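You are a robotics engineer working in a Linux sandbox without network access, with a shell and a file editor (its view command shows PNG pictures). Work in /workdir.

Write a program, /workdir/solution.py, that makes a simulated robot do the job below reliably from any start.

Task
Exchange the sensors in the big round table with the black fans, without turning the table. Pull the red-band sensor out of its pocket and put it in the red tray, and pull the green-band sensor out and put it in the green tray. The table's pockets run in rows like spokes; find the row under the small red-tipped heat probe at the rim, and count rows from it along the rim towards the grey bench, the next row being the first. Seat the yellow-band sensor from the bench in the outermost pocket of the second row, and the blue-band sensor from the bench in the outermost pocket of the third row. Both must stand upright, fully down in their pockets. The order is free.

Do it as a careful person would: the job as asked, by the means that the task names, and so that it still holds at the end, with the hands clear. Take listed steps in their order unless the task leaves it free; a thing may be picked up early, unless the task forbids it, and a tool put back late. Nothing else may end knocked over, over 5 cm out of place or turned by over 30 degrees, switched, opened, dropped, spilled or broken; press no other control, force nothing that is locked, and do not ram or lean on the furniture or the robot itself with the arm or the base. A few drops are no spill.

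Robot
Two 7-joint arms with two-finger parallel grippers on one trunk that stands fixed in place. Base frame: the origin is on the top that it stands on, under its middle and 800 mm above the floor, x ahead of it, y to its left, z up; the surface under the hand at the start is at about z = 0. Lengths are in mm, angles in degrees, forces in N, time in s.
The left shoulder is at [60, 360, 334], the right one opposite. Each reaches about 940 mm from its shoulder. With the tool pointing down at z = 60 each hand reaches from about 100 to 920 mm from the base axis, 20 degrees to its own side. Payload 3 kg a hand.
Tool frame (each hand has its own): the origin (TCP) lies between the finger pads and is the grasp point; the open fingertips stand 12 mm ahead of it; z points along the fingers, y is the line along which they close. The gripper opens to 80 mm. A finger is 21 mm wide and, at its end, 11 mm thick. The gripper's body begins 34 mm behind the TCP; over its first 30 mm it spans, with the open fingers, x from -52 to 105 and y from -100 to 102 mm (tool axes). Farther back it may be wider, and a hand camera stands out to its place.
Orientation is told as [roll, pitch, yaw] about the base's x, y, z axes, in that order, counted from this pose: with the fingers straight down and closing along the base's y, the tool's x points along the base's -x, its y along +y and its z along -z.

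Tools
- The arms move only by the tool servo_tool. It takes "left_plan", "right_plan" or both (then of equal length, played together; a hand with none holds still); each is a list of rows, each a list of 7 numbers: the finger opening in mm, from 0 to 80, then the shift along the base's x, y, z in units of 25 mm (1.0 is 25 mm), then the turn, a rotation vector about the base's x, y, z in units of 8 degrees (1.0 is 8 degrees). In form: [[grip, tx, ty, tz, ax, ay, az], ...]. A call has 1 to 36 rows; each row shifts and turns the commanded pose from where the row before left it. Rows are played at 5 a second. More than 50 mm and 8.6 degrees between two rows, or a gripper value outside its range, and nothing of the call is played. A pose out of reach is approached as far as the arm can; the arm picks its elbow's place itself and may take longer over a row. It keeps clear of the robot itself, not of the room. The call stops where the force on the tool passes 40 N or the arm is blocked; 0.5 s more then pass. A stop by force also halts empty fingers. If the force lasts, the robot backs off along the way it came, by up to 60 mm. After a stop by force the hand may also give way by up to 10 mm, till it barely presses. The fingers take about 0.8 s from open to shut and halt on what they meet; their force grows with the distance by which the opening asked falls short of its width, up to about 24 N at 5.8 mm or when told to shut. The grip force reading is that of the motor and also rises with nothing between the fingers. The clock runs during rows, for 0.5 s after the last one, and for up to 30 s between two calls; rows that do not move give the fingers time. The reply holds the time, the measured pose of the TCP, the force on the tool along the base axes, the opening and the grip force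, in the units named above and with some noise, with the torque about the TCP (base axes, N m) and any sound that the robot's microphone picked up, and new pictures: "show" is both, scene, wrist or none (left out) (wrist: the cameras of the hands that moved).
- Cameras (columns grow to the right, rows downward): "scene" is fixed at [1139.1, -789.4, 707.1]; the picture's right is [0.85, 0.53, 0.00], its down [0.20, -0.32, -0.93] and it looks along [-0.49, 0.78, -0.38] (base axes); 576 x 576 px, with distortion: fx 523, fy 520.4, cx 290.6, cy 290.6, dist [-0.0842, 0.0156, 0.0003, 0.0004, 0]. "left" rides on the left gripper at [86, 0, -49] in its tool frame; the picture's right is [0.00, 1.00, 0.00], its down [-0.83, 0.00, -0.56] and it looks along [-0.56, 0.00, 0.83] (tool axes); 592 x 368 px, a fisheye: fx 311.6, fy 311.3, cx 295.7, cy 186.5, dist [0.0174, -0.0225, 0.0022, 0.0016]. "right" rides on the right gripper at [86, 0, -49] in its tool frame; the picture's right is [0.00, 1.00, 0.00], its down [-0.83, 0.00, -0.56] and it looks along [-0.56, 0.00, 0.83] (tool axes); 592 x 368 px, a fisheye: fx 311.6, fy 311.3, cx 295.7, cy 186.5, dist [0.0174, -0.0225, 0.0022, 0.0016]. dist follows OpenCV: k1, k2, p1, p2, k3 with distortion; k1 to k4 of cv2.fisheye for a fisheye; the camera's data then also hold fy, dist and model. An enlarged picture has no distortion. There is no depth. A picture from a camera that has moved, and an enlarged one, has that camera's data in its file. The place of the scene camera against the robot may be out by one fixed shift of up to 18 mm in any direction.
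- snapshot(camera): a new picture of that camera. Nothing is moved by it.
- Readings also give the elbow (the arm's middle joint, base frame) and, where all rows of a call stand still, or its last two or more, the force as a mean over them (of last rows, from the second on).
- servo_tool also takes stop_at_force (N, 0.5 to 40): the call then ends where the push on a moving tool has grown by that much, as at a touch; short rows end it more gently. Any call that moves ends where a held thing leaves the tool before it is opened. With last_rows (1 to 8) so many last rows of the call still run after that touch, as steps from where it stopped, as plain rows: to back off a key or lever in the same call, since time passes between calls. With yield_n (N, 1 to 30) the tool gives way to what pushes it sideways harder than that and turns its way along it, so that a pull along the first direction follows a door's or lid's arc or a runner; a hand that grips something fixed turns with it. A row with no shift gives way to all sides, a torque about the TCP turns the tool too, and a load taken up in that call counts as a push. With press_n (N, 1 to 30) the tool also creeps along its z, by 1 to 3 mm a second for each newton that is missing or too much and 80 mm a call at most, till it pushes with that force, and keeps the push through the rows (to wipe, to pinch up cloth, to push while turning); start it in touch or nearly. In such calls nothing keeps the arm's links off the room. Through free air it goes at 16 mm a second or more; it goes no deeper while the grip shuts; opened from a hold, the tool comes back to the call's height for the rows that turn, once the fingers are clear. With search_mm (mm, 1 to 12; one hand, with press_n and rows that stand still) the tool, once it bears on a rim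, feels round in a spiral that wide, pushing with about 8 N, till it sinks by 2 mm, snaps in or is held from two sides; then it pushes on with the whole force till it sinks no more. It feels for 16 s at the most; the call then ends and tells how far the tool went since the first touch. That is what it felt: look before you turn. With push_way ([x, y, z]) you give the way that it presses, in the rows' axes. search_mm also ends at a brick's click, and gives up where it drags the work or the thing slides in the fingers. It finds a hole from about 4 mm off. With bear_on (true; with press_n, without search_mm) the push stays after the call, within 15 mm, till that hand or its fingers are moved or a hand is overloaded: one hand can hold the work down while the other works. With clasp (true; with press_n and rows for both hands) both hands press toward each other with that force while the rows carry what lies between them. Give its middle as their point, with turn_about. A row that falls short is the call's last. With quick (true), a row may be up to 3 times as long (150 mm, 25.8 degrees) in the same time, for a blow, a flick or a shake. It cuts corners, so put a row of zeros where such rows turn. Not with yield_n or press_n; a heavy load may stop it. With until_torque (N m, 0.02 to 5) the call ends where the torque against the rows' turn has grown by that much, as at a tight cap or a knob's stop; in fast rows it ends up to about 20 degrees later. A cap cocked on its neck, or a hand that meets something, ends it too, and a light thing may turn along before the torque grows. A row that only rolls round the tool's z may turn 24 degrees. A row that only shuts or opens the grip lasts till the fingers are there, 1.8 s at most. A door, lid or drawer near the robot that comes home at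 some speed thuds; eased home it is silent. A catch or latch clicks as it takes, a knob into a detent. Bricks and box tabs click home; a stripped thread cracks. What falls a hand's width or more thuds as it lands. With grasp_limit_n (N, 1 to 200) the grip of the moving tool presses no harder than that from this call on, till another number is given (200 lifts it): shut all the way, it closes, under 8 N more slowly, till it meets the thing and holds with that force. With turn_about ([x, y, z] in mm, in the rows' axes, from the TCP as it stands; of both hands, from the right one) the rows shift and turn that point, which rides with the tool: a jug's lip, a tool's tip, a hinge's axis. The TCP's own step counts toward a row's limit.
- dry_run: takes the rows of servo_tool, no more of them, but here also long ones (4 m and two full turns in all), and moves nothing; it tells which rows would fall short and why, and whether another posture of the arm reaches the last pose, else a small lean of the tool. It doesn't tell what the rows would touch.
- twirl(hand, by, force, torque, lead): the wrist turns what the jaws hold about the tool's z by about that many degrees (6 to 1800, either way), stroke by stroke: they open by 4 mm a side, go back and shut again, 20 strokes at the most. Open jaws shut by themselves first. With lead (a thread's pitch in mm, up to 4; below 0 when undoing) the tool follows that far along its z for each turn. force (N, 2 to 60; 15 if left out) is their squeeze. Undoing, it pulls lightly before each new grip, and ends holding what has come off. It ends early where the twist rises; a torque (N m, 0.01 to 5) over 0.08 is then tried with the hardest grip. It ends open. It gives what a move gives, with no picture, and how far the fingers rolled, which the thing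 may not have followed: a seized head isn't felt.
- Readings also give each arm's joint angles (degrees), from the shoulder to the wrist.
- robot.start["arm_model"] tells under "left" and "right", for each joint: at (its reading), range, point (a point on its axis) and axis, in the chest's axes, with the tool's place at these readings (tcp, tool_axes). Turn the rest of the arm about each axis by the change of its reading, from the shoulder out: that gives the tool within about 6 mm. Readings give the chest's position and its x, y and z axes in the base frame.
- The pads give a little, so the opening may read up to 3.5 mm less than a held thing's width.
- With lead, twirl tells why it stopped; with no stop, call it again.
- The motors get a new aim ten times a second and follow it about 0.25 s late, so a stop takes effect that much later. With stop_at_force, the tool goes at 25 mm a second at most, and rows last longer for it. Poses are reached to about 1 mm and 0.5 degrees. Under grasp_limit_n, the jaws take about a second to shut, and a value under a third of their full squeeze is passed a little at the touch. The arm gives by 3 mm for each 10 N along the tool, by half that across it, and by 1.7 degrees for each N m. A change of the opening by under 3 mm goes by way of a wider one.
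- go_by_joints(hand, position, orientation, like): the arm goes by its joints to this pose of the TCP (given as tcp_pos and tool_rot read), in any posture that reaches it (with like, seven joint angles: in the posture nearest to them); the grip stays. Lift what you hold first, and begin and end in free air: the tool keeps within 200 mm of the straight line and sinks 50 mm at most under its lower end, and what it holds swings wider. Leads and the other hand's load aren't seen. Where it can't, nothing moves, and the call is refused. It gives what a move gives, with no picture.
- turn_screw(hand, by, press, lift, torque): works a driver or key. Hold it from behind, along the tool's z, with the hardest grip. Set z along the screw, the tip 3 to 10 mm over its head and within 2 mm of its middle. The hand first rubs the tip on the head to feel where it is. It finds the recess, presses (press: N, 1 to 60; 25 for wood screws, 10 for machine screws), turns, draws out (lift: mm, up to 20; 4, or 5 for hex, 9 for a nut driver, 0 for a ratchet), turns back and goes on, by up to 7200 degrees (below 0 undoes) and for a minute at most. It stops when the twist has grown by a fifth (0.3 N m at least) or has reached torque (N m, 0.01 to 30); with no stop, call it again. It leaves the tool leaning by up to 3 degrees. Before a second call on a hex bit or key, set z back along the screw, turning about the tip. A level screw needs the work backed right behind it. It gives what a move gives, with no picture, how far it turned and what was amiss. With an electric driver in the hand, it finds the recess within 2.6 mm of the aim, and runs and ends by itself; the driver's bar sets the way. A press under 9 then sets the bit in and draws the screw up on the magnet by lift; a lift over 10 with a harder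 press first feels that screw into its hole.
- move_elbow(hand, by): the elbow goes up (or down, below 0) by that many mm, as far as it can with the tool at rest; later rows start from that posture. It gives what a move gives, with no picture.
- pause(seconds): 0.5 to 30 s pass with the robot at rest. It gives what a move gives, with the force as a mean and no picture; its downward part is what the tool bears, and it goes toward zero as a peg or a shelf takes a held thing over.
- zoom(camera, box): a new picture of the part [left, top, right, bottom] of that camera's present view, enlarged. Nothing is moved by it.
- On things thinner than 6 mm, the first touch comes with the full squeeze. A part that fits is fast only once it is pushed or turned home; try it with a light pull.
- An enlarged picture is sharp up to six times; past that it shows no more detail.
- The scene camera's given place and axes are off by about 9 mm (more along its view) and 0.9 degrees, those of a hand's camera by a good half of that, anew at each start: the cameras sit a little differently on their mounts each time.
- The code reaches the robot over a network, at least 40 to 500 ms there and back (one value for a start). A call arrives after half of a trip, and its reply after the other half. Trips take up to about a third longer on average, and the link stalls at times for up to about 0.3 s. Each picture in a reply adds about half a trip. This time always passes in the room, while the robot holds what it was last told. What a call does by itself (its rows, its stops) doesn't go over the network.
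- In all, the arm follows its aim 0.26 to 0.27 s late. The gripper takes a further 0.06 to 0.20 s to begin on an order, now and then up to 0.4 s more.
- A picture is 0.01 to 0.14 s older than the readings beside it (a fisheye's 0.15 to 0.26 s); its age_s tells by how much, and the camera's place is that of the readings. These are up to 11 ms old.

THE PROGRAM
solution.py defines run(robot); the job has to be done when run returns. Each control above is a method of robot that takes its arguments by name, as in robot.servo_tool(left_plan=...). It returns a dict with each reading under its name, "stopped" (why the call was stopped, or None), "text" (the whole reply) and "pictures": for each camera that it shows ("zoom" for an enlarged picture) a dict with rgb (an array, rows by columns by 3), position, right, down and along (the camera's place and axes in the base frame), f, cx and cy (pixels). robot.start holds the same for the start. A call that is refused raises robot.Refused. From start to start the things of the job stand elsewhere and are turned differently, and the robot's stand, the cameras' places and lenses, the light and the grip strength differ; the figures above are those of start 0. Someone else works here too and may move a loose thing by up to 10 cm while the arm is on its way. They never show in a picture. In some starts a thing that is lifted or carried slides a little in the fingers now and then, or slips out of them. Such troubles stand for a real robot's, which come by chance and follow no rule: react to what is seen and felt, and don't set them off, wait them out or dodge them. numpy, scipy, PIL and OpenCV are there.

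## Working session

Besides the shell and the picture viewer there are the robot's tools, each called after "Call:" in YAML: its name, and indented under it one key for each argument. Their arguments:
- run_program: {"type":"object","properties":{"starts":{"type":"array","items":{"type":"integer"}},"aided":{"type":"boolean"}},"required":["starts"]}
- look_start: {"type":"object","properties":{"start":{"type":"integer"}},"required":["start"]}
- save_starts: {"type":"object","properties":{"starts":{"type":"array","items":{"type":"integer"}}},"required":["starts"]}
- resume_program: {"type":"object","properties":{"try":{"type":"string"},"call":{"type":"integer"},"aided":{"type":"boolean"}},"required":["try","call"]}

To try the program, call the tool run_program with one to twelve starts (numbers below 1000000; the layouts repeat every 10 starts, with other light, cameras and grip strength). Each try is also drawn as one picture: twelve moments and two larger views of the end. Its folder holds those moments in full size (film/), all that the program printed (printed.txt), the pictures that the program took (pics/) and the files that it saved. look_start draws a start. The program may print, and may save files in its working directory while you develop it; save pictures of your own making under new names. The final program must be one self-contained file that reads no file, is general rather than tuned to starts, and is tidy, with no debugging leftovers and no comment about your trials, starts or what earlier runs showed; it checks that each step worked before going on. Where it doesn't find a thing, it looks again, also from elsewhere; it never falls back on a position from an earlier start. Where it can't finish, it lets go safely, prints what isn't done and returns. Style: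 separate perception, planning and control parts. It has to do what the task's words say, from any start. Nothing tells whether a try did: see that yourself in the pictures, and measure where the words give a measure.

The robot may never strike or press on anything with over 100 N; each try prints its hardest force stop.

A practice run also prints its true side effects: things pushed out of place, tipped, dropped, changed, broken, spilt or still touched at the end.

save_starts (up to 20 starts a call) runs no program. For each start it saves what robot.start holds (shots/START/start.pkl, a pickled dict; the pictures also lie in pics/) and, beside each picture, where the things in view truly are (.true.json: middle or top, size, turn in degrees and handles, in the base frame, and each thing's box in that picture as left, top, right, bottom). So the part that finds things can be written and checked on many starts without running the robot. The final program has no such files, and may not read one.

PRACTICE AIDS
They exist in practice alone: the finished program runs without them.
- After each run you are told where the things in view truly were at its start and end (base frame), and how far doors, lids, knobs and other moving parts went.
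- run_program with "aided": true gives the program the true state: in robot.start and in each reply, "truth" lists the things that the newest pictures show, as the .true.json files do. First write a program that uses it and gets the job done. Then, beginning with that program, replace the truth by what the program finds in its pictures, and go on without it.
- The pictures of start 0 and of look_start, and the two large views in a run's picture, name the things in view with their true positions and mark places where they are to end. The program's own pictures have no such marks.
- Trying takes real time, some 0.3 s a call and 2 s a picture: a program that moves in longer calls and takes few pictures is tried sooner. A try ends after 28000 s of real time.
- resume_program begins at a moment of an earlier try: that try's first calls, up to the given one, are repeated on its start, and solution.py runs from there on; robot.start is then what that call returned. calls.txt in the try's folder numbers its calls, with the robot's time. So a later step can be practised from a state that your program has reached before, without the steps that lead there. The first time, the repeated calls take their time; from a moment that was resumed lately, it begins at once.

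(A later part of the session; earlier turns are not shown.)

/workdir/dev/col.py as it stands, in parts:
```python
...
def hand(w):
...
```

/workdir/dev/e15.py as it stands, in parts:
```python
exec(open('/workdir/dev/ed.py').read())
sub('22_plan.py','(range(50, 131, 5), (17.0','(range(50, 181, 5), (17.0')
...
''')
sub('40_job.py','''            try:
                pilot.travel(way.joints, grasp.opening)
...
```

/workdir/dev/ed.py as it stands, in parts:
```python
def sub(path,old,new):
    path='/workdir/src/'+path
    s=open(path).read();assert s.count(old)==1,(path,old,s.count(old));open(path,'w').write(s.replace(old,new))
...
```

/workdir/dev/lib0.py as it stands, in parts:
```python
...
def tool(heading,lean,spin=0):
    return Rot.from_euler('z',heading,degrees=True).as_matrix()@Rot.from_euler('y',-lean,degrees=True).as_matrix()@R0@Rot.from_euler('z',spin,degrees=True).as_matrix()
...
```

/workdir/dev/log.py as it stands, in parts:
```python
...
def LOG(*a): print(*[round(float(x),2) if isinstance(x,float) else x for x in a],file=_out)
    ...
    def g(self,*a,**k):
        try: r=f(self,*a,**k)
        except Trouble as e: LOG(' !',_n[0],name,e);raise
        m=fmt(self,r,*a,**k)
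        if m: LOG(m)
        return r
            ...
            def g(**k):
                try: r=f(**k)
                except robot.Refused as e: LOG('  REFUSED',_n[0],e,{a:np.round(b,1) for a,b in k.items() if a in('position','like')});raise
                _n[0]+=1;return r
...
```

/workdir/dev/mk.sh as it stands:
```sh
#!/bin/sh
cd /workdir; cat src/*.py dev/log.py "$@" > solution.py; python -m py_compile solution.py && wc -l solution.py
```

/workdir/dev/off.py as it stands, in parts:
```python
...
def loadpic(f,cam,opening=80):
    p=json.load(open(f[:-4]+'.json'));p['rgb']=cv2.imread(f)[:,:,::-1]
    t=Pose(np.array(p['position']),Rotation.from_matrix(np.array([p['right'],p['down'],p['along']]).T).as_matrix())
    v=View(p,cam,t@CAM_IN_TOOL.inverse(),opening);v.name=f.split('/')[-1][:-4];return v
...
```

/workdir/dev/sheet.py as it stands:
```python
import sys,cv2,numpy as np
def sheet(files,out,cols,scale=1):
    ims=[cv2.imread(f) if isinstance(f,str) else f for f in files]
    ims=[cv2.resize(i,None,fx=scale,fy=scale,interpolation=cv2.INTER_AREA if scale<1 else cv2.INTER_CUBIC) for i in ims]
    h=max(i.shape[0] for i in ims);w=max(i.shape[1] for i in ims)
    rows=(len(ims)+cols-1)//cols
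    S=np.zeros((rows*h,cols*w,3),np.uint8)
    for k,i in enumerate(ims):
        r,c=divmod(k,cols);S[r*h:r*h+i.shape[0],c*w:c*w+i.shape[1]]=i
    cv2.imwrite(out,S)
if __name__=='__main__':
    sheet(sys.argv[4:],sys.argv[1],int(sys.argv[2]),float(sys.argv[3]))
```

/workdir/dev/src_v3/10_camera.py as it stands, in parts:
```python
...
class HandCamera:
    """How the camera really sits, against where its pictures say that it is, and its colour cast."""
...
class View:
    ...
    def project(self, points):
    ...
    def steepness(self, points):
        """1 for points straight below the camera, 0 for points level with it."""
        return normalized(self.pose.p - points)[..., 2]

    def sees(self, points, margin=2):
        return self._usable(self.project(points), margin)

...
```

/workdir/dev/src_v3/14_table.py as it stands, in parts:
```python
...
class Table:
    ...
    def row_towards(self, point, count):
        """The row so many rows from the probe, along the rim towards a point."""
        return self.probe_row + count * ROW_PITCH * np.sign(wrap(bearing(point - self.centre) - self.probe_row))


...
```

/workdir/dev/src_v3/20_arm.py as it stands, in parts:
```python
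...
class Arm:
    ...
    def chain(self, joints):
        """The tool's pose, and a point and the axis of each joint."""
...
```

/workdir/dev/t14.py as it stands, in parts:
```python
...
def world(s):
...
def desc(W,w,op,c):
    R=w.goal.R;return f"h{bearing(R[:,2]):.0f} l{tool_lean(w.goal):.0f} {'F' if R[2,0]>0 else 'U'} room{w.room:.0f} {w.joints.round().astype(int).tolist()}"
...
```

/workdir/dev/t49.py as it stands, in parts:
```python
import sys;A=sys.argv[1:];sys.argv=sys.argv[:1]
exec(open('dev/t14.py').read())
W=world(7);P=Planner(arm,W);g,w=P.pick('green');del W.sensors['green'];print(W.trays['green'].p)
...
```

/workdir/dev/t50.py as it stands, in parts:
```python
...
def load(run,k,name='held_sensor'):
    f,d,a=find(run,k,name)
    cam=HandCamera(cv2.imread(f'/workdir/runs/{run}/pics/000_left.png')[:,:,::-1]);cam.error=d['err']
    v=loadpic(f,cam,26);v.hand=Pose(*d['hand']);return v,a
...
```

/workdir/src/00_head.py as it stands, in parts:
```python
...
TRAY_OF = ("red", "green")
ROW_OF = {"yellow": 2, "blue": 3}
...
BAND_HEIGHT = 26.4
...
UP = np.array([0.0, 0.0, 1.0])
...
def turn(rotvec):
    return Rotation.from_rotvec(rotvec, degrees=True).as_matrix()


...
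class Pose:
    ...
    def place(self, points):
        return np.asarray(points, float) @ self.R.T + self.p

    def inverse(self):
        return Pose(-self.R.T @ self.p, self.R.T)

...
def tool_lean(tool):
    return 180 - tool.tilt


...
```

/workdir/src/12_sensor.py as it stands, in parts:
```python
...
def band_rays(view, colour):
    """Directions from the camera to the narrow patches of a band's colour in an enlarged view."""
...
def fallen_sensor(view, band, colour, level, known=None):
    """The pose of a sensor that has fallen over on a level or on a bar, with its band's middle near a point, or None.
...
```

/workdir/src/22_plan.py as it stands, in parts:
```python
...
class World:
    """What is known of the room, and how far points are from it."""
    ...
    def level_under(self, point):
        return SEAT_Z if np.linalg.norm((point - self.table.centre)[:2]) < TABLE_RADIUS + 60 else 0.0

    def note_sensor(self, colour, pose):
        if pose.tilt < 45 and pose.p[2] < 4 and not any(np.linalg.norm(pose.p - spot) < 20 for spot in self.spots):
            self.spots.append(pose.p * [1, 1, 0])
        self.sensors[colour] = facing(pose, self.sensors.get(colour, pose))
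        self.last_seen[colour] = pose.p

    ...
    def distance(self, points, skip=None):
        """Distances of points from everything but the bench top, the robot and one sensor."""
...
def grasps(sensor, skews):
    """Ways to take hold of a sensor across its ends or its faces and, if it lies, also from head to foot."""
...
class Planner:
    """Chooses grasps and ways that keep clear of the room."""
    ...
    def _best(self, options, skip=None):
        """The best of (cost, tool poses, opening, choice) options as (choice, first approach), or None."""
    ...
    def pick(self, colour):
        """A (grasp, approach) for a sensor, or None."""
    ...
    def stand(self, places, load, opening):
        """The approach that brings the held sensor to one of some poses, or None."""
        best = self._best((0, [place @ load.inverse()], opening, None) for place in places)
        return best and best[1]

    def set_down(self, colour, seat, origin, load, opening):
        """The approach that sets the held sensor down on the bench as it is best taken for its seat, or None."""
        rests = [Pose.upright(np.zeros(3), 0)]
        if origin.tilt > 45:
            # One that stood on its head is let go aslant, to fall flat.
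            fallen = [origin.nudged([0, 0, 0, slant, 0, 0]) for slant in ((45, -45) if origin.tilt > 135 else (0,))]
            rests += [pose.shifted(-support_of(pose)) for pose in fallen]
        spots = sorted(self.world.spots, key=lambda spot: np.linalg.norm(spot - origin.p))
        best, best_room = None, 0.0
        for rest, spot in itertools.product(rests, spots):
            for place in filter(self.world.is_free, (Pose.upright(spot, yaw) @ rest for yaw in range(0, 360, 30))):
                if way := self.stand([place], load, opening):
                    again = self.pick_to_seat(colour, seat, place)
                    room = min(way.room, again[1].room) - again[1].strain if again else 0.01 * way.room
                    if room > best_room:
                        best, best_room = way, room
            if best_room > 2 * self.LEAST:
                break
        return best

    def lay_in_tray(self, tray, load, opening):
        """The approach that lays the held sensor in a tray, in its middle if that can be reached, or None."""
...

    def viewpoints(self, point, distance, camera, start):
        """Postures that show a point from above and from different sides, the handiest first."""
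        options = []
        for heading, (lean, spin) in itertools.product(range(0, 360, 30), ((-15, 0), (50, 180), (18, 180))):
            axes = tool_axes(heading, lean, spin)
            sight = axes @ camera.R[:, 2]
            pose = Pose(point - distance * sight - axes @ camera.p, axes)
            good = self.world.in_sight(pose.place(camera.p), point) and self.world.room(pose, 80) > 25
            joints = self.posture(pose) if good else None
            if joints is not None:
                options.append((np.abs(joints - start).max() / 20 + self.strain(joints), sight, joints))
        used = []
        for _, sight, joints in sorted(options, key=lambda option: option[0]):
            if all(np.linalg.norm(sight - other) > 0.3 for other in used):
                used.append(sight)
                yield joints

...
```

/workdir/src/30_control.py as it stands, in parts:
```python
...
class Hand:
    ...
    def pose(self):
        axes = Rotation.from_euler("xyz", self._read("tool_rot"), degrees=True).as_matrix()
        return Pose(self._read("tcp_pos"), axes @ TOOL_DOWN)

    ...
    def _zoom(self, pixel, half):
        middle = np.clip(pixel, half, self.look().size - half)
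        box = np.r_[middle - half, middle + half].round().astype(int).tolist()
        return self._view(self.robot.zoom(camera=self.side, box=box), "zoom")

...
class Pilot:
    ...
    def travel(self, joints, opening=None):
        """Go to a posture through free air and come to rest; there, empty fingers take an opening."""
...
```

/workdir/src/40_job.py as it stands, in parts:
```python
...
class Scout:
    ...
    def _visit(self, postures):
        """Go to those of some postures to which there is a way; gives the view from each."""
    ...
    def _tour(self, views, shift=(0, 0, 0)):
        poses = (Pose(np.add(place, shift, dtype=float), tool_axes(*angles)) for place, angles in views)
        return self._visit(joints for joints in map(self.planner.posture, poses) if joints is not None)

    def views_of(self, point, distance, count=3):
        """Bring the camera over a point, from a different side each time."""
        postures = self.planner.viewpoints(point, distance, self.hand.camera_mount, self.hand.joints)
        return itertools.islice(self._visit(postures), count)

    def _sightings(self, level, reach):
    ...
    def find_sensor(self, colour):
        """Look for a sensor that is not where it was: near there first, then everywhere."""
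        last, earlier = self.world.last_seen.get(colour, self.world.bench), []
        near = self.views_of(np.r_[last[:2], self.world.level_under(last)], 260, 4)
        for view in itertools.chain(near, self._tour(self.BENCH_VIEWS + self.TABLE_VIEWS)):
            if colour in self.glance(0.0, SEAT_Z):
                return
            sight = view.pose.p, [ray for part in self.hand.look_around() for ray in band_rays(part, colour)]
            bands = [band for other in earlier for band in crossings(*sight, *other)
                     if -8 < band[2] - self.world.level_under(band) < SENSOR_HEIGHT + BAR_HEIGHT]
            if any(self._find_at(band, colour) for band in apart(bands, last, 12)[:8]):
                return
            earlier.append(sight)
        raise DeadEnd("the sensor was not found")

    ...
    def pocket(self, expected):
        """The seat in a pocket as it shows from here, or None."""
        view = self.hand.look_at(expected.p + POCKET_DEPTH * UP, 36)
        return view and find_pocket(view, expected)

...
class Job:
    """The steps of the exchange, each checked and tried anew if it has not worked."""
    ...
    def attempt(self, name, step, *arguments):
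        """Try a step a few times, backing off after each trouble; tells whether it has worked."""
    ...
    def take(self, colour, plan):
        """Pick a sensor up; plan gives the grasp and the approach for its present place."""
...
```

```bash
cd /workdir; cat > dev/flip.py <<'EOF'

# ---- practice only: stand two sensors on their heads before the job
def _flip(job,c):
    P,pilot,W=job.planner,job.pilot,job.world
    def plan(lo,hi):
        def f(c):
            s=W.sensors[c]
            return P._best([(g.cost,[s@g.tool],g.opening,g) for g in grasps(s,(0,)) if lo<=tool_lean(g.tool)<=hi and g.width==26],c)
        return f
    def put(z,rolls):
        spots=[np.mean(W.spots,0)+[x,y,z] for x in(-90,-40,10) for y in(-60,0,60,120)]
        spots=sorted(spots,key=lambda p:-min(90,W.distance(p[None]*[1,1,0]+[0,0,10]).min())-.1*p[0])[:2]
        way=P.stand([Pose(p,turn(y*UP)@turn([r,0,0])) for p in spots for y in range(0,360,45) for r in rolls],pilot.load,pilot.loose)
        pilot.travel(way.joints);pilot.put(way);del W.sensors[c]
    job.take(c,P.pick if c in TRAY_OF else plan(45,50));put(15,(90,-90))
    job.take(c,plan(130,135));put(36.5,(180,));LOG('FLIPPED',c,W.last_seen[c])
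_prep=Job.prepare
def _p(self):
    _prep(self)
    for c in('green','yellow'):self.attempt('flip',_flip,self,c)
Job.prepare=_p
EOF
sh dev/mk.sh dev/flip.py
```

```text
1972 solution.py
```

Call:
run_program:
  starts: [77,78]

```text
start 77: the program crashed; ended at 146 s after 70 calls; force stops 0; side effects: fresh part is still touched; picture: runs/022_start77/film.png
truly, at the start (base frame, mm): red-band sensor middle [961.0, 354.0, 142.0], turned -41.0 degrees; red sorting tray middle [547.0, 133.0, 16.0], turned -149.0 degrees; green-band sensor middle [820.0, 571.0, 142.0], turned -70.0 degrees; green sorting tray middle [115.0, 159.0, 15.0], turned 113.0 degrees; yellow-band sensor middle [349.0, 222.0, 18.0], turned -42.0 degrees; fifth outer pocket top [901.0, 417.0, 124.0], turned -142.0 degrees; blue-band sensor middle [326.0, 562.0, 18.0], turned 5.0 degrees; fourth outer pocket top [853.0, 490.0, 124.0], turned -152.0 degrees; main switch middle [518.0, 20.0, 65.0], turned to 90.0 degrees (shut 0.0, open 90.0); fan switch middle [518.0, -45.0, 65.0], turned to 0.0 degrees (shut 0.0, open 120.0); belt switch middle [518.0, -113.0, 65.0], turned to 0.0 degrees (shut -50.0, open 50.0); table direction switch middle [518.0, -180.0, 65.0], turned to 0.0 degrees (shut 0.0, open 90.0); reset button middle [579.0, -185.0, 57.0], slid to -0.0 (shut 0.0, open 4.0); bench scale middle [335.0, -35.0, 9.0], turned -90.0 degrees; index button middle [518.0, -237.0, 57.0], slid to -0.0 (shut 0.0, open 4.0); emergency stop button middle [600.0, -260.0, 80.0], slid to 0.0 (shut 0.0, open 8.0)
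truly, at the end (base frame, mm): red-band sensor middle [961.0, 354.0, 142.0], turned -41.0 degrees; red sorting tray middle [547.0, 133.0, 16.0], turned -149.0 degrees; green-band sensor middle [784.0, 559.0, 203.0], turned -70.0 degrees; green sorting tray middle [115.0, 159.0, 15.0], turned 113.0 degrees; yellow-band sensor middle [349.0, 222.0, 18.0], turned -42.0 degrees; fifth outer pocket top [901.0, 417.0, 124.0], turned -142.0 degrees; blue-band sensor middle [326.0, 562.0, 18.0], turned 5.0 degrees; fourth outer pocket top [853.0, 490.0, 124.0], turned -152.0 degrees; fan impeller middle [913.0, 668.0, 209.0], turned to -0.0 degrees (shut 0.0, open 360.0); round fan middle [913.0, 668.0, 203.0], turned -170.0 degrees; fan impeller middle [974.0, 500.0, 209.0], turned to 0.0 degrees (shut 0.0, open 360.0); round fan middle [974.0, 500.0, 203.0], turned -158.0 degrees; tester contact arm middle [442.0, -342.0, 99.0], turned to 150.0 degrees (shut 0.0, open 150.0); fan impeller middle [939.0, 850.0, 209.0], turned to 0.0 degrees (shut 0.0, open 360.0); round fan middle [939.0, 850.0, 203.0], turned -135.0 degrees; test button middle [442.0, -478.0, 42.0], slid to -0.0 (shut 0.0, open 4.0)
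truly, parts that move: main switch turns from 0 (shut) to 90 (open) degrees: 90 at the start, 90 to 90 on the way, 90 at the end; fan switch turns from 0 (shut) to 120 (open) degrees: 0 at the start, 0 to 0 on the way, 0 at the end; belt switch turns from -50 (shut) to 50 (open) degrees: 0 at the start, 0 to 0 on the way, 0 at the end; table direction switch turns from 0 (shut) to 90 (open) degrees: 0 at the start, 0 to 0 on the way, 0 at the end; reset button slides from 0 (shut) to 4 (open) mm: -0 at the start, -0 to -0 on the way, -0 at the end; index button slides from 0 (shut) to 4 (open) mm: -0 at the start, -0 to -0 on the way, -0 at the end; emergency stop button slides from 0 (shut) to 8 (open) mm: 0 at the start, 0 to 0 on the way, 0 at the end; tester contact arm turns from 0 (shut) to 150 (open) degrees: 150 at the start, 150 to 150 on the way, 150 at the end
Traceback (most recent call last):
  File "solution.py", line 1951, in run
    _run(robot)
    ~~~~^^^^^^^
  File "solution.py", line 1892, in run
    job.work()
    ~~~~~~~~^^
  File "solution.py", line 1688, in work
    if not self.attempt("survey", self.prepare):
           ~~~~~~~~~~~~^^^^^^^^^^^^^^^^^^^^^^^^
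  File "solution.py", line 1714, in attempt
    step(*arguments)
    ~~~~^^^^^^^^^^^^
  File "solution.py", line 1971, in _p
    for c in('green','yellow'):self.attempt('flip',_flip,self,c)
                               ~~~~~~~~~~~~^^^^^^^^^^^^^^^^^^^^^
  File "solution.py", line 1714, in attempt
    step(*arguments)
    ~~~~^^^^^^^^^^^^
  File "solution.py", line 1966, in _flip
    job.take(c,P.pick if c in TRAY_OF else plan(45,50));put(15,(90,-90))
                                                        ~~~^^^^^^^^^^^^^
  File "solution.py", line 1965, in put
    pilot.travel(way.joints);pilot.put(way);del W.sensors[c]
                 ^^^^^^^^^^
AttributeError: 'NoneType' object has no attribute 'joints'

start 78: the program crashed; ended at 116 s after 72 calls; force stops 0; side effects: fresh part is still touched; picture: runs/022_start78/film.png
truly, at the start (base frame, mm): red-band sensor middle [911.0, 304.0, 142.0], turned -41.0 degrees; red sorting tray middle [489.0, 159.0, 15.0], turned 135.0 degrees; green-band sensor middle [770.0, 521.0, 142.0], turned -70.0 degrees; green sorting tray middle [289.0, 191.0, 15.0], turned 93.0 degrees; yellow-band sensor middle [535.0, 408.0, 18.0], turned -83.0 degrees; fifth outer pocket top [851.0, 367.0, 124.0], turned -142.0 degrees; blue-band sensor middle [565.0, 333.0, 18.0], turned 143.0 degrees; fourth outer pocket top [803.0, 440.0, 124.0], turned -152.0 degrees; tester contact arm middle [392.0, -392.0, 99.0], turned to 150.0 degrees (shut 0.0, open 150.0); emergency stop button middle [550.0, -310.0, 80.0], slid to 0.0 (shut 0.0, open 8.0); test button middle [392.0, -528.0, 42.0], slid to -0.0 (shut 0.0, open 4.0); home button middle [468.0, -333.0, 57.0], slid to -0.0 (shut 0.0, open 4.0);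 sensor tester middle [410.0, -485.0, 46.0], turned -90.0 degrees; index button middle [468.0, -287.0, 57.0], slid to -0.0 (shut 0.0, open 4.0); pocket bar middle [265.0, 370.0, 6.0], turned -90.0 degrees; sensor tester plug middle [543.0, -710.0, 80.0], turned -90.0 degrees
truly, at the end (base frame, mm): red-band sensor middle [911.0, 304.0, 142.0], turned -41.0 degrees; red sorting tray middle [489.0, 159.0, 15.0], turned 135.0 degrees; green-band sensor middle [739.0, 510.0, 205.0], turned -70.0 degrees; green sorting tray middle [289.0, 191.0, 15.0], turned 93.0 degrees; yellow-band sensor middle [535.0, 408.0, 18.0], turned -83.0 degrees; fifth outer pocket top [851.0, 367.0, 124.0], turned -142.0 degrees; blue-band sensor middle [565.0, 333.0, 18.0], turned 143.0 degrees; fourth outer pocket top [803.0, 440.0, 124.0], turned -152.0 degrees; fan impeller middle [863.0, 618.0, 209.0], turned to -0.0 degrees (shut 0.0, open 360.0); round fan middle [863.0, 618.0, 203.0], turned -170.0 degrees; fan impeller middle [924.0, 450.0, 209.0], turned to 0.0 degrees (shut 0.0, open 360.0); round fan middle [924.0, 450.0, 203.0], turned -158.0 degrees; tester contact arm middle [392.0, -392.0, 99.0], turned to 150.0 degrees (shut 0.0, open 150.0); home button middle [468.0, -333.0, 57.0], slid to -0.0 (shut 0.0, open 4.0); emergency stop button middle [550.0, -310.0, 80.0], slid to 0.0 (shut 0.0, open 8.0); test button middle [392.0, -528.0, 42.0], slid to -0.0 (shut 0.0, open 4.0)
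truly, parts that move: tester contact arm turns from 0 (shut) to 150 (open) degrees: 150 at the start, 150 to 150 on the way, 150 at the end; emergency stop button slides from 0 (shut) to 8 (open) mm: 0 at the start, 0 to 0 on the way, 0 at the end; test button slides from 0 (shut) to 4 (open) mm: -0 at the start, -0 to -0 on the way, -0 at the end; home button slides from 0 (shut) to 4 (open) mm: -0 at the start, -0 to -0 on the way, -0 at the end; index button slides from 0 (shut) to 4 (open) mm: -0 at the start, -0 to -0 on the way, -0 at the end; table direction switch turns from 0 (shut) to 90 (open) degrees: 0 at the start, 0 to 0 on the way, 0 at the end; fan impeller turns from 0 (shut) to 360 (open) degrees: -0 at the start, -0 to -0 on the way, -0 at the end; main switch turns from 0 (shut) to 90 (open) degrees: 90 at the start, 90 to 90 on the way, 90 at the end
Traceback (most recent call last):
  File "solution.py", line 1951, in run
    _run(robot)
    ~~~~^^^^^^^
  File "solution.py", line 1892, in run
    job.work()
    ~~~~~~~~^^
  File "solution.py", line 1688, in work
    if not self.attempt("survey", self.prepare):
           ~~~~~~~~~~~~^^^^^^^^^^^^^^^^^^^^^^^^
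  File "solution.py", line 1714, in attempt
    step(*arguments)
    ~~~~^^^^^^^^^^^^
  File "solution.py", line 1971, in _p
    for c in('green','yellow'):self.attempt('flip',_flip,self,c)
                               ~~~~~~~~~~~~^^^^^^^^^^^^^^^^^^^^^
  File "solution.py", line 1714, in attempt
    step(*arguments)
    ~~~~^^^^^^^^^^^^
  File "solution.py", line 1966, in _flip
    job.take(c,P.pick if c in TRAY_OF else plan(45,50));put(15,(90,-90))
                                                        ~~~^^^^^^^^^^^^^
  File "solution.py", line 1965, in put
    pilot.travel(way.joints);pilot.put(way);del W.sensors[c]
                 ^^^^^^^^^^
AttributeError: 'NoneType' object has no attribute 'joints'
```

```bash
cd /workdir; for s in 77 78; do echo == $s; grep -E "FLIP|close|release|!|REFUSED|found|STOP|let go|confirm .* False" runs/022_start$s/log.txt | sed 's/stopped in row.*as much as//' | cut -c1-150; done
```

```text
== 77
#68 t142 close green True w26.9 h20 l45 load [-17.3  -0.   21.3] q[ -22.   47.   -0.   89.  -68.   -2. -113.]
== 78
#70 t113 close green True w26.7 h20 l40 load [-15.7  -0.   22.8] q[ -20.   38.    1.  102.  -73.    1. -106.]
```

```bash
cd /workdir; python3 - <<'EOF'
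s=open('dev/flip.py').read()
s=s.replace("put(15,(90,-90))","put(12,(55,-55))").replace("plan(130,135));put(36.5,(180,));","plan(140,140));put(38,(174,-174));")
s=s.replace("    _prep(self)\n","    _prep(self);World.CLUTTER=-3\n").replace("Job.prepare=_p","    World.CLUTTER=15\nJob.prepare=_p").replace("plan(45,50)","plan(30,40)")
open('dev/flip.py','w').write(s)
EOF
cat > dev/t54.py <<'EOF'
import sys;sys.argv=sys.argv[:1]
exec(open('dev/t14.py').read())
for s in(8,3):
  W=world(s);P=Planner(arm,W);World.CLUTTER=-3
  for c in ROW_OF:W.note_sensor(c,W.sensors[c])
  def plan(c,lo,hi):
    s=W.sensors[c];return P._best([(g.cost,[s@g.tool],g.opening,g) for g in grasps(s,(0,)) if lo<=tool_lean(g.tool)+.01<=hi+.1 and g.width==26],c)
  def put(z,rolls,g):
    spots=[np.mean(W.spots,0)+[x,y,z] for x in(-90,-40,10) for y in(-60,0,60,120)]
    spots=sorted(spots,key=lambda p:-min(90,W.distance(p[None]*[1,1,0]+[0,0,10]).min())-.1*p[0])[:2]
    w=P.stand([Pose(p,turn(y*UP)@turn([r,0,0])) for p in spots for y in range(0,360,45) for r in rolls],g.tool.inverse(),39);print(z,w and desc(W,w,0,0));return spots[0]
  for c in('green','yellow'):
    g,w=P.pick(c) if c=='green' else plan(c,30,40);del W.sensors[c];p=put(12,(55,-55),g)
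    W.sensors[c]=Pose(p*[1,1,0]+5.5*UP,turn([90,0,0]));g,w=plan(c,140,140);print(desc(W,w,0,0));del W.sensors[c];p=put(38,(174,-174),g)
    W.sensors[c]=o=Pose(p*[1,1,0]+36*UP,turn([180,0,0]));World.CLUTTER=15
    g,w=P.pick(c);print('  pick',desc(W,w,0,0),g.width,g.tool.p);del W.sensors[c];t=time.time()
    if c=='green':w=P.lay_in_tray(W.trays[c],g.tool.inverse(),39)
    else:w=P.set_down(c,W.table.pocket(W.table.row_towards(np.zeros(3),2)),o,g.tool.inverse(),39)
    print('  put',w and (desc(W,w,0,0),(w.goal@g.tool.inverse()).tilt),time.time()-t);World.CLUTTER=-3
EOF
sed -i 's/lo<=tool_lean(g.tool)<=hi/lo-.1<=tool_lean(g.tool)<=hi+.1/' dev/flip.py; OMP_NUM_THREADS=1 python3 dev/t54.py 2>&1 | tail -22
```

```text
12 h-90 l15 U room41 [-20, 10, -5, 145, 26, 35, -137]
h-90 l50 F room8 [-32, 26, -3, 129, 44, 68, 21]
38 h-135 l34 U room13 [-24, 25, -1, 121, 13, 67, -168]
  pick h-90 l0 U room29 [-18, 8, 0, 152, 0, 20, -108] 26.0 [-0.  -0.  14.5]
  put ('h168 l15 U room19 [38, -5, -4, 165, 9, 34, -167]', 165.0) 5.451645135879517
12 h-135 l25 U room26 [-19, 32, -1, 107, 12, 65, -162]
h-90 l50 F room8 [-28, 35, -2, 112, 46, 71, 29]
38 h-135 l34 U room13 [-20, 38, -1, 99, 14, 75, -164]
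  pick h-90 l0 U room29 [-15, 19, 0, 134, 0, 27, -105] 26.0 [-0.  -0.  14.5]
  put None 0.10603904724121094
12 h-45 l10 U room35 [-33, 14, -5, 140, 25, 27, -106]
Traceback (most recent call last):
  File "/workdir/dev/t54.py", line 14, in <module>
    W.sensors[c]=Pose(p*[1,1,0]+5.5*UP,turn([90,0,0]));g,w=plan(c,140,140);print(desc(W,w,0,0));del W.sensors[c];p=put(38,(174,-174),g)
                                                       ^^^
TypeError: cannot unpack non-iterable NoneType object
```

```bash
cd /workdir; sed -i 's/((45, -45) if origin.tilt > 135/((30, -30) if origin.tilt > 135/' src/22_plan.py; sed -i 's/for s in(8,3)/for s in(8,)/' dev/t54.py; OMP_NUM_THREADS=1 python3 dev/t54.py 2>&1 | tail -2; sh dev/mk.sh dev/flip.py
```

```text
  pick h-90 l0 U room29 [-15, 19, 0, 134, 0, 27, -105] 26.0 [-0.  -0.  14.5]
  put ('h-60 l30 F room18 [-8, 15, -4, 142, 68, 32, 46]', 150.00000000000006) 1.1108155250549316
1973 solution.py
```

Call:
run_program:
  starts: [78]

```text
start 78: the program ran to its end; ended at 1117 s after 935 calls; force stops 0; side effects: none; picture: runs/023_start78/film.png
truly, at the start (base frame, mm): red-band sensor middle [911.0, 304.0, 142.0], turned -41.0 degrees; red sorting tray middle [489.0, 159.0, 15.0], turned 135.0 degrees; green-band sensor middle [770.0, 521.0, 142.0], turned -70.0 degrees; green sorting tray middle [289.0, 191.0, 15.0], turned 93.0 degrees; yellow-band sensor middle [535.0, 408.0, 18.0], turned -83.0 degrees; fifth outer pocket top [851.0, 367.0, 124.0], turned -142.0 degrees; blue-band sensor middle [565.0, 333.0, 18.0], turned 143.0 degrees; fourth outer pocket top [803.0, 440.0, 124.0], turned -152.0 degrees; tester contact arm middle [392.0, -392.0, 99.0], turned to 150.0 degrees (shut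 0.0, open 150.0); emergency stop button middle [550.0, -310.0, 80.0], slid to 0.0 (shut 0.0, open 8.0); test button middle [392.0, -528.0, 42.0], slid to -0.0 (shut 0.0, open 4.0); home button middle [468.0, -333.0, 57.0], slid to -0.0 (shut 0.0, open 4.0); sensor tester middle [410.0, -485.0, 46.0], turned -90.0 degrees; index button middle [468.0, -287.0, 57.0], slid to -0.0 (shut 0.0, open 4.0); pocket bar middle [265.0, 370.0, 6.0], turned -90.0 degrees; sensor tester plug middle [543.0, -710.0, 80.0], turned -90.0 degrees
truly, at the end (base frame, mm): red-band sensor middle [494.0, 160.0, 10.0], turned 111.0 degrees; red sorting tray middle [489.0, 159.0, 15.0], turned 135.0 degrees; green-band sensor middle [468.0, 495.0, 18.0], turned -91.0 degrees; green sorting tray middle [289.0, 191.0, 15.0], turned 93.0 degrees; yellow-band sensor middle [851.0, 368.0, 142.0], turned -52.0 degrees; fifth outer pocket top [851.0, 367.0, 124.0], turned -142.0 degrees; blue-band sensor middle [803.0, 440.0, 142.0], turned -62.0 degrees; fourth outer pocket top [803.0, 440.0, 124.0], turned -152.0 degrees; tester contact arm middle [392.0, -392.0, 99.0], turned to 150.0 degrees (shut 0.0, open 150.0); home button middle [468.0, -333.0, 57.0], slid to -0.0 (shut 0.0, open 4.0); emergency stop button middle [550.0, -310.0, 80.0], slid to 0.0 (shut 0.0, open 8.0); test button middle [392.0, -528.0, 42.0], slid to -0.0 (shut 0.0, open 4.0); index button middle [468.0, -287.0, 57.0], slid to -0.0 (shut 0.0, open 4.0); sensor tester middle [410.0, -485.0, 46.0], turned -90.0 degrees; table direction switch middle [468.0, -230.0, 65.0], turned to 0.0 degrees (shut 0.0, open 90.0); work carrier middle [229.0, -320.0, 37.0], turned -90.0 degrees
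truly, parts that move: tester contact arm turns from 0 (shut) to 150 (open) degrees: 150 at the start, 150 to 150 on the way, 150 at the end; emergency stop button slides from 0 (shut) to 8 (open) mm: 0 at the start, 0 to 0 on the way, 0 at the end; test button slides from 0 (shut) to 4 (open) mm: -0 at the start, -0 to -0 on the way, -0 at the end; home button slides from 0 (shut) to 4 (open) mm: -0 at the start, -0 to -0 on the way, -0 at the end; index button slides from 0 (shut) to 4 (open) mm: -0 at the start, -0 to -0 on the way, -0 at the end; table direction switch turns from 0 (shut) to 90 (open) degrees: 0 at the start, 0 to 0 on the way, 0 at the end; fan impeller turns from 0 (shut) to 360 (open) degrees: -0 at the start, -0 to -0 on the way, -0 at the end; main switch turns from 0 (shut) to 90 (open) degrees: 90 at the start, 90 to 90 on the way, 90 at the end
green-band sensor: the sensor was not found
yellow-band sensor: it has to be taken hold of in another way
green-band sensor: the sensor was not found
green-band sensor: the sensor was not found
Done: red-band sensor in its tray.
NOT DONE: green-band sensor in its tray.
Done: yellow-band sensor seated in row 2.
Done: blue-band sensor seated in row 3.
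```

```bash
cd /workdir; for s in 78; do echo == $s; grep -E "FLIP|close|release|!|REFUSED|found|STOP|let go|confirm .* False" runs/023_start$s/log.txt | sed 's/stopped in row.*as much as//' | cut -c1-150; done
```

```text
== 78
#70 t122 close green True w26.8 h20 l40 load [-15.7  -0.   22.8] q[ -20.   37.    0.  103.  -72.    0. -108.]
#76 t140 release [461.5 489.8  12.8] y134.9 t54.9
  #100 found green [454.4 482.7   5.5] y136.1 t90.0
#111 t177 close green True w26.7 h49 l50 load [-17.9  -0.   -4. ] q[ -10.   24.   -0.  148. -138.   44.   -6.]
  REFUSED 114 it found no way there; nothing moved {'position': array([501.8, 490.3,  91.2]), 'like': array([ -14.2,   26.2,    0.6,  119.2,   -8.4,  
#119 t198 release [462.3 490.4  38.4] y90.2 t174.0
FLIPPED green [462.3 490.4  38.4]
#134 t222 close yellow True w26.6 h-173 l30 load [-12.2  -0.   25.2] q[ -5.  35.  -1. 116.   1.  59.   0.]
#140 t240 release [561.4 491.7  11. ] y-0.1 t54.8
  #163 found yellow [565.7 482.    5.5] y173.4 t90.0
#172 t276 close yellow True w26.9 h83 l50 load [-17.9  -0.   -4. ] q[ -3.  36.  -1. 125. -84.  48. -26.]
  #179 t296 STOP   at [571.4 500.   26.1] short [-1.2 -0.8 -1.4] F [ 0.6 -0.5  0.7] w26.9
#180 t298 release [562.5 491.2  39.5] y135.1 t174.1
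FLIPPED yellow [562.5 491.2  39.5]
#195 t322 close red True w25.9 h31 l50 load [-18.8  -0.   19.7] q[  6.  57.  -1.  68. -68.  29. -89.]
  #202 t342 STOP   at [488.1 159.2  31.2] short [-0.4 -0.6 -0.2] F [ 0.2 -0.6  0.3] w25.6
#203 t343 release [506.2 164.2  11.5] y-63.2 t50.0
 ! 372 find_sensor the sensor was not found
 ! 372 take the sensor was not found
#383 t497 close blue True w26.8 h-128 l40 load [-15.7  -0.   22.8] q[ -6.  39.   1. 112.  31.  63.  24.]
  #399 t531 STOP  w at [800.7 438.2 154.6] short [-0.1  0.7 -2.1] F [0.7 0.  0.7] w26.8
#400 t532 release [804.7 439.7 124. ] y-62.3 t0.2
  #481 found yellow [565.5 493.2  36. ] y134.2 t180.0
#490 t658 close yellow True w27.5 h-91 l0 load [ -0.   -0.  -14.5] q[-13.  31.  -1. 130.   2.  19.  27.]
#500 t682 release [532.7 399.1  33.1] y-16.5 t149.9
#503 let go
 ! 503 seat it has to be taken hold of in another way
  #508 confirm yellow False [532.7 399.1  33.1] y-16.5 t149.9
  #528 found yellow [524.3 362.8   5.5] y163.9 t90.0
#537 t726 close yellow True w26.8 h-101 l5 load [-22.3  -0.   10.5] q[  -4.   28.    1.  138.   16.   16. -121.]
  #560 t780 STOP  w at [844.2 362.5 149.6] short [-0.4  0.  -2. ] F [ 1.  -0.5  0.9] w26.8
#563 t781 release [852.  367.4 124.3] y128.4 t0.3
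 ! 742 find_sensor the sensor was not found
 ! 742 take the sensor was not found
 ! 919 find_sensor the sensor was not found
 ! 919 take the sensor was not found
```

```bash
cd /workdir; grep fallen_sensor runs/023_start78/log.txt | awk '{gsub(/[][]/," "); if ($3>440 && $3<590 && $4>460 && $4<520) print}' | tail -22 | cut -c1-90; cat > dev/t55.py <<'EOF'
exec(open('/workdir/dev/off.py').read())
run='023_start78';cam=HandCamera(cv2.imread(f'/workdir/runs/{run}/pics/000_left.png')[:,:,::-1]);cam.error=np.load(f'/workdir/runs/{run}/err.npy')
P=Pose(np.array([468,495,36.]),turn(-91*UP)@turn([180,0,0]));b=P.place(BAND_HEIGHT*UP);ims=[]
for f in sorted(glob.glob(f'/workdir/runs/{run}/pics/*_zoom.png')):
    k=int(f.split('/')[-1][:3]) if f.split('/')[-1][3]=='_' else 9999
    if not 235<k<400:continue
    v=loadpic(f,cam)
    if v.sees(b,50):
        p=v.project(b).astype(int);rays=band_rays(v,'green');hit=[r for r in rays if np.linalg.norm(np.cross(r,b-v.pose.p))<16]
        print(k,round(np.degrees(np.arccos(v.steepness(b)))),round(np.linalg.norm(v.pose.p-b)),len(hit),bool(fallen_sensor(v,b,'green',0)),end=' | ');ims.append(v.rgb[p[1]-50:p[1]+50,p[0]-50:p[0]+50,::-1])
sheet(ims[:16],'/workdir/dev/a.png',8,2)
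EOF
OMP_NUM_THREADS=1 python3 dev/t55.py
```

```text
    #100 fallen_sensor  472.4 500.4   1.3   454.4 482.7   5.5  y136.1 t90.0
    #106 fallen_sensor  472.7 501.7   5.5   456.6 481.2   5.5  y138.6 t90.0
    #109 fallen_sensor  474.  501.    5.5   456.4 481.4   5.5  y138.6 t90.0
    #163 fallen_sensor  568.1 507.1   1.3   565.7 482.    5.5  y173.4 t90.0
    #167 fallen_sensor  568.7 508.3   5.5   565.5 482.5   5.5  y172.1 t90.0
    #170 fallen_sensor  569.1 508.6   5.5   565.4 482.4   5.5  y172.8 t90.0
    #481 fallen_sensor  561.3 490.2   5.1   565.5 493.2  36.   y134.2 t180.0
    #485 fallen_sensor  565.5 493.2   9.6   565.4 493.   36.   y134.2 t180.0
    #488 fallen_sensor  565.4 493.    9.6   565.4 493.4  36.   y133.6 t180.0
262 17 254 0 False | 263 17 254 0 False | 271 16 254 0 False | 272 16 254 0 False | 281 21 256 0 False | 291 21 257 0 False | 301 12 413 0 False | 303 12 413 0 False | 313 45 575 0 False | 320 8 397 0 False | 328 37 494 0 False | 337 39 516 0 False | 347 6 392 0 False | 350 6 392 0 False | 361 25 413 0 False | 389 43 530 0 False | 399 39 497 0 False | 
```

View /workdir/dev/a.png

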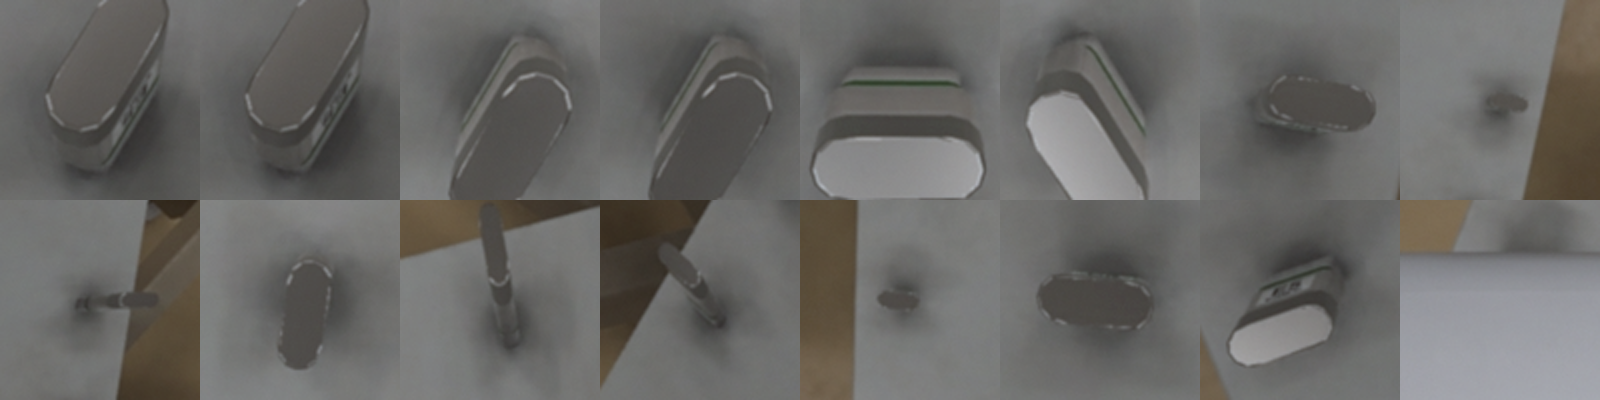

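```bash
cd /workdir; cat > dev/e16.py <<'EOF'
exec(open('/workdir/dev/ed.py').read())
sub('22_plan.py','''    def viewpoints(self, point, distance, camera, start):
        """Postures that show a point from above and from different sides, the handiest first."""
        options = []
        for heading, (lean, spin) in itertools.product(range(0, 360, 30), ((-15, 0), (50, 180), (18, 180))):
''','''    def viewpoints(self, point, distance, camera, start, aslant=False):
        """Postures that show a point from different sides, steeply or aslant, the handiest first."""
        options, leans = [], ((10, 0),) if aslant else ((-15, 0), (50, 180), (18, 180))
        for heading, (lean, spin) in itertools.product(range(0, 360, 30), leans):
''')
sub('40_job.py','''count=3):''','''count=3, aslant=False):''')
sub('40_job.py','''self.hand.camera_mount, self.hand.joints)
        return itertools.islice(self._visit(postures), count)
''','''self.hand.camera_mount, self.hand.joints, aslant)
        yield from itertools.islice(self._visit(postures), count)
''')
sub('40_job.py','''        near = self.views_of(np.r_[last[:2], self.world.level_under(last)], 260, 4)
        for view in itertools.chain(near, self._tour(self.BENCH_VIEWS + self.TABLE_VIEWS)):
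''','''        under = np.r_[last[:2], self.world.level_under(last)]
        for view in itertools.chain(self.views_of(under, 260, 4), self.views_of(under, 240, 6, aslant=True),
                                    self._tour(self.BENCH_VIEWS + self.TABLE_VIEWS)):
''')
EOF
python3 dev/e16.py; sed -i "s/for c in('green','yellow'):self/for c in('green',):self/" dev/flip.py; sh dev/mk.sh dev/flip.py
```

```text
1974 solution.py
```

Call:
run_program:
  starts: [79]

```text
start 79: the program ran to its end; ended at 514 s after 262 calls; force stops 0; side effects: none; picture: runs/024_start79/film.png
truly, at the start (base frame, mm): red-band sensor middle [938.0, 266.0, 138.0], turned -127.0 degrees; red sorting tray middle [619.0, 201.0, 15.0], turned 106.0 degrees; green-band sensor middle [819.0, 471.0, 142.0], turned -70.0 degrees; green sorting tray middle [376.0, 113.0, 15.0], turned -88.0 degrees; yellow-band sensor middle [415.0, 250.0, 18.0], turned 138.0 degrees; fifth outer pocket top [901.0, 317.0, 124.0], turned -142.0 degrees; blue-band sensor middle [396.0, 289.0, 18.0], turned -17.0 degrees; fourth outer pocket top [853.0, 390.0, 124.0], turned -152.0 degrees; main switch middle [518.0, -80.0, 65.0], turned to 90.0 degrees (shut 0.0, open 90.0); fan switch middle [518.0, -145.0, 65.0], turned to 0.0 degrees (shut 0.0, open 120.0); belt switch middle [518.0, -213.0, 65.0], turned to 0.0 degrees (shut -50.0, open 50.0); work carrier middle [560.0, 742.0, 93.0], turned -155.0 degrees; table direction switch middle [518.0, -280.0, 65.0], turned to 0.0 degrees (shut 0.0, open 90.0); reset button middle [579.0, -285.0, 57.0], slid to -0.0 (shut 0.0, open 4.0); pocket bar middle [315.0, 320.0, 6.0], turned -90.0 degrees; emergency stop button middle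 [600.0, -360.0, 80.0], slid to 0.0 (shut 0.0, open 8.0)
truly, at the end (base frame, mm): red-band sensor middle [618.0, 205.0, 18.0], turned 133.0 degrees; red sorting tray middle [620.0, 201.0, 15.0], turned 106.0 degrees; green-band sensor middle [375.0, 112.0, 10.0], turned 76.0 degrees; green sorting tray middle [376.0, 113.0, 15.0], turned -88.0 degrees; yellow-band sensor middle [901.0, 318.0, 142.0], turned -51.0 degrees; fifth outer pocket top [901.0, 317.0, 124.0], turned -142.0 degrees; blue-band sensor middle [854.0, 391.0, 142.0], turned 118.0 degrees; fourth outer pocket top [853.0, 390.0, 124.0], turned -152.0 degrees; tester contact arm middle [442.0, -442.0, 99.0], turned to 150.0 degrees (shut 0.0, open 150.0); home button middle [518.0, -383.0, 57.0], slid to -0.0 (shut 0.0, open 4.0); index button middle [518.0, -337.0, 57.0], slid to -0.0 (shut 0.0, open 4.0); work carrier middle [279.0, -370.0, 37.0], turned -90.0 degrees; work carrier middle [560.0, 742.0, 93.0], turned -155.0 degrees; table direction switch middle [518.0, -280.0, 65.0], turned to 0.0 degrees (shut 0.0, open 90.0); emergency stop button middle [600.0, -360.0, 80.0], slid to 0.0 (shut 0.0, open 8.0); test button middle [442.0, -578.0, 42.0], slid to -0.0 (shut 0.0, open 4.0)
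truly, parts that move: main switch turns from 0 (shut) to 90 (open) degrees: 90 at the start, 90 to 90 on the way, 90 at the end; fan switch turns from 0 (shut) to 120 (open) degrees: 0 at the start, 0 to 0 on the way, 0 at the end; belt switch turns from -50 (shut) to 50 (open) degrees: 0 at the start, 0 to 0 on the way, 0 at the end; table direction switch turns from 0 (shut) to 90 (open) degrees: 0 at the start, 0 to 0 on the way, 0 at the end; reset button slides from 0 (shut) to 4 (open) mm: -0 at the start, -0 to -0 on the way, -0 at the end; emergency stop button slides from 0 (shut) to 8 (open) mm: 0 at the start, 0 to 0 on the way, 0 at the end; tester contact arm turns from 0 (shut) to 150 (open) degrees: 150 at the start, 150 to 150 on the way, 150 at the end; home button slides from 0 (shut) to 4 (open) mm: -0 at the start, -0 to -0 on the way, -0 at the end
flip: there is no room to take hold of it
Done: red-band sensor in its tray.
Done: green-band sensor in its tray.
Done: yellow-band sensor seated in row 2.
Done: blue-band sensor seated in row 3.
```

```bash
cd /workdir; grep -E "FLIP|close|release|!|REFUSED|found|STOP|let go|confirm .* False" runs/024_start79/log.txt | sed 's/stopped in row.*as much as//' | cut -c1-150
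```

```text
#71 t162 close green True w27.0 h20 l45 load [-17.3  -0.   21.3] q[-13.  43.  -1.  92. -84.   4. -91.]
#77 t180 release [414.5 390.1  12.6] y90.0 t55.0
  #101 found green [414.  391.9   5.5] y89.4 t90.0
 ! 101 take there is no room to take hold of it
#114 t227 close red True w10.0 h43 l50 load [-21.4  -0.   22. ] q[ 12.  72.  -2.  41. -54.  48. -94.]
  #121 t246 STOP   at [616.9 205.2  37.6] short [-0.4  0.4 -0.3] F [-0.3  0.2  1. ] w9.9
#122 t247 release [632.3 190.4  15.5] y151.7 t49.8
  #161 found green [413.8 391.6   5.5] y88.1 t90.0
#172 t298 close green True w26.9 h175 l5 load [-16.3  -0.   10. ] q[  -5.   20.   -0.  154.   -4.   11. -184.]
  #179 t319 STOP   at [375.3 112.3  20.6] short [ 0.3  0.3 -1.1] F [-0.6  0.7  0. ] w26.9
#180 t321 release [391.3 108.5  10.6] y-103.6 t85.0
#196 t341 close blue True w27.0 h-107 l40 load [-15.7  -0.   22.8] q[ -1.  20.  -0. 150.  62.  44.  14.]
  #210 t372 STOP  w at [849.4 388.6 159.6] short [-0.9 -0.1 -4.2] F [-0.3 -1.1 -0.2] w27.0
#211 t373 release [854.3 391.8 125.6] y-62.4 t0.1
#227 t411 close yellow True w27.1 h-132 l40 load [-15.7  -0.   22.8] q[  6.  24.   0. 140.  42.  50.  16.]
  #241 t450 STOP  w at [898.9 316.7 151.1] short [ 0.2 -0.2 -1.8] F [-0.3  0.2  0.2] w27.1
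#242 t451 release [901.  318.8 124. ] y-51.7 t0.2
```

Call:
run_program:
  starts: [78]

```text
start 78: the program ran to its end; ended at 1062 s after 921 calls; force stops 0; side effects: none; picture: runs/025_start78/film.png
truly, at the start (base frame, mm): red-band sensor middle [911.0, 304.0, 142.0], turned -41.0 degrees; red sorting tray middle [489.0, 159.0, 15.0], turned 135.0 degrees; green-band sensor middle [770.0, 521.0, 142.0], turned -70.0 degrees; green sorting tray middle [289.0, 191.0, 15.0], turned 93.0 degrees; yellow-band sensor middle [535.0, 408.0, 18.0], turned -83.0 degrees; fifth outer pocket top [851.0, 367.0, 124.0], turned -142.0 degrees; blue-band sensor middle [565.0, 333.0, 18.0], turned 143.0 degrees; fourth outer pocket top [803.0, 440.0, 124.0], turned -152.0 degrees; tester contact arm middle [392.0, -392.0, 99.0], turned to 150.0 degrees (shut 0.0, open 150.0); emergency stop button middle [550.0, -310.0, 80.0], slid to 0.0 (shut 0.0, open 8.0); test button middle [392.0, -528.0, 42.0], slid to -0.0 (shut 0.0, open 4.0); home button middle [468.0, -333.0, 57.0], slid to -0.0 (shut 0.0, open 4.0); sensor tester middle [410.0, -485.0, 46.0], turned -90.0 degrees; index button middle [468.0, -287.0, 57.0], slid to -0.0 (shut 0.0, open 4.0); pocket bar middle [265.0, 370.0, 6.0], turned -90.0 degrees; sensor tester plug middle [543.0, -710.0, 80.0], turned -90.0 degrees
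truly, at the end (base frame, mm): red-band sensor middle [495.0, 165.0, 10.0], turned 98.0 degrees; red sorting tray middle [489.0, 159.0, 15.0], turned 135.0 degrees; green-band sensor middle [463.0, 491.0, 18.0], turned -90.0 degrees; green sorting tray middle [289.0, 191.0, 15.0], turned 93.0 degrees; yellow-band sensor middle [851.0, 368.0, 142.0], turned 129.0 degrees; fifth outer pocket top [851.0, 367.0, 124.0], turned -142.0 degrees; blue-band sensor middle [803.0, 441.0, 142.0], turned 118.0 degrees; fourth outer pocket top [803.0, 440.0, 124.0], turned -152.0 degrees; tester contact arm middle [392.0, -392.0, 99.0], turned to 150.0 degrees (shut 0.0, open 150.0); home button middle [468.0, -333.0, 57.0], slid to -0.0 (shut 0.0, open 4.0); emergency stop button middle [550.0, -310.0, 80.0], slid to 0.0 (shut 0.0, open 8.0); test button middle [392.0, -528.0, 42.0], slid to -0.0 (shut 0.0, open 4.0); index button middle [468.0, -287.0, 57.0], slid to -0.0 (shut 0.0, open 4.0); sensor tester middle [410.0, -485.0, 46.0], turned -90.0 degrees; table direction switch middle [468.0, -230.0, 65.0], turned to 0.0 degrees (shut 0.0, open 90.0); work carrier middle [229.0, -320.0, 37.0], turned -90.0 degrees
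truly, parts that move: tester contact arm turns from 0 (shut) to 150 (open) degrees: 150 at the start, 150 to 150 on the way, 150 at the end; emergency stop button slides from 0 (shut) to 8 (open) mm: 0 at the start, 0 to 0 on the way, 0 at the end; test button slides from 0 (shut) to 4 (open) mm: -0 at the start, -0 to -0 on the way, -0 at the end; home button slides from 0 (shut) to 4 (open) mm: -0 at the start, -0 to -0 on the way, -0 at the end; index button slides from 0 (shut) to 4 (open) mm: -0 at the start, -0 to -0 on the way, -0 at the end; table direction switch turns from 0 (shut) to 90 (open) degrees: 0 at the start, 0 to 0 on the way, 0 at the end; fan impeller turns from 0 (shut) to 360 (open) degrees: -0 at the start, -0 to -0 on the way, -0 at the end; main switch turns from 0 (shut) to 90 (open) degrees: 90 at the start, 90 to 90 on the way, 90 at the end
green-band sensor: the sensor was not found
green-band sensor: the sensor was not found
green-band sensor: the sensor was not found
Done: red-band sensor in its tray.
NOT DONE: green-band sensor in its tray.
Done: yellow-band sensor seated in row 2.
Done: blue-band sensor seated in row 3.
```

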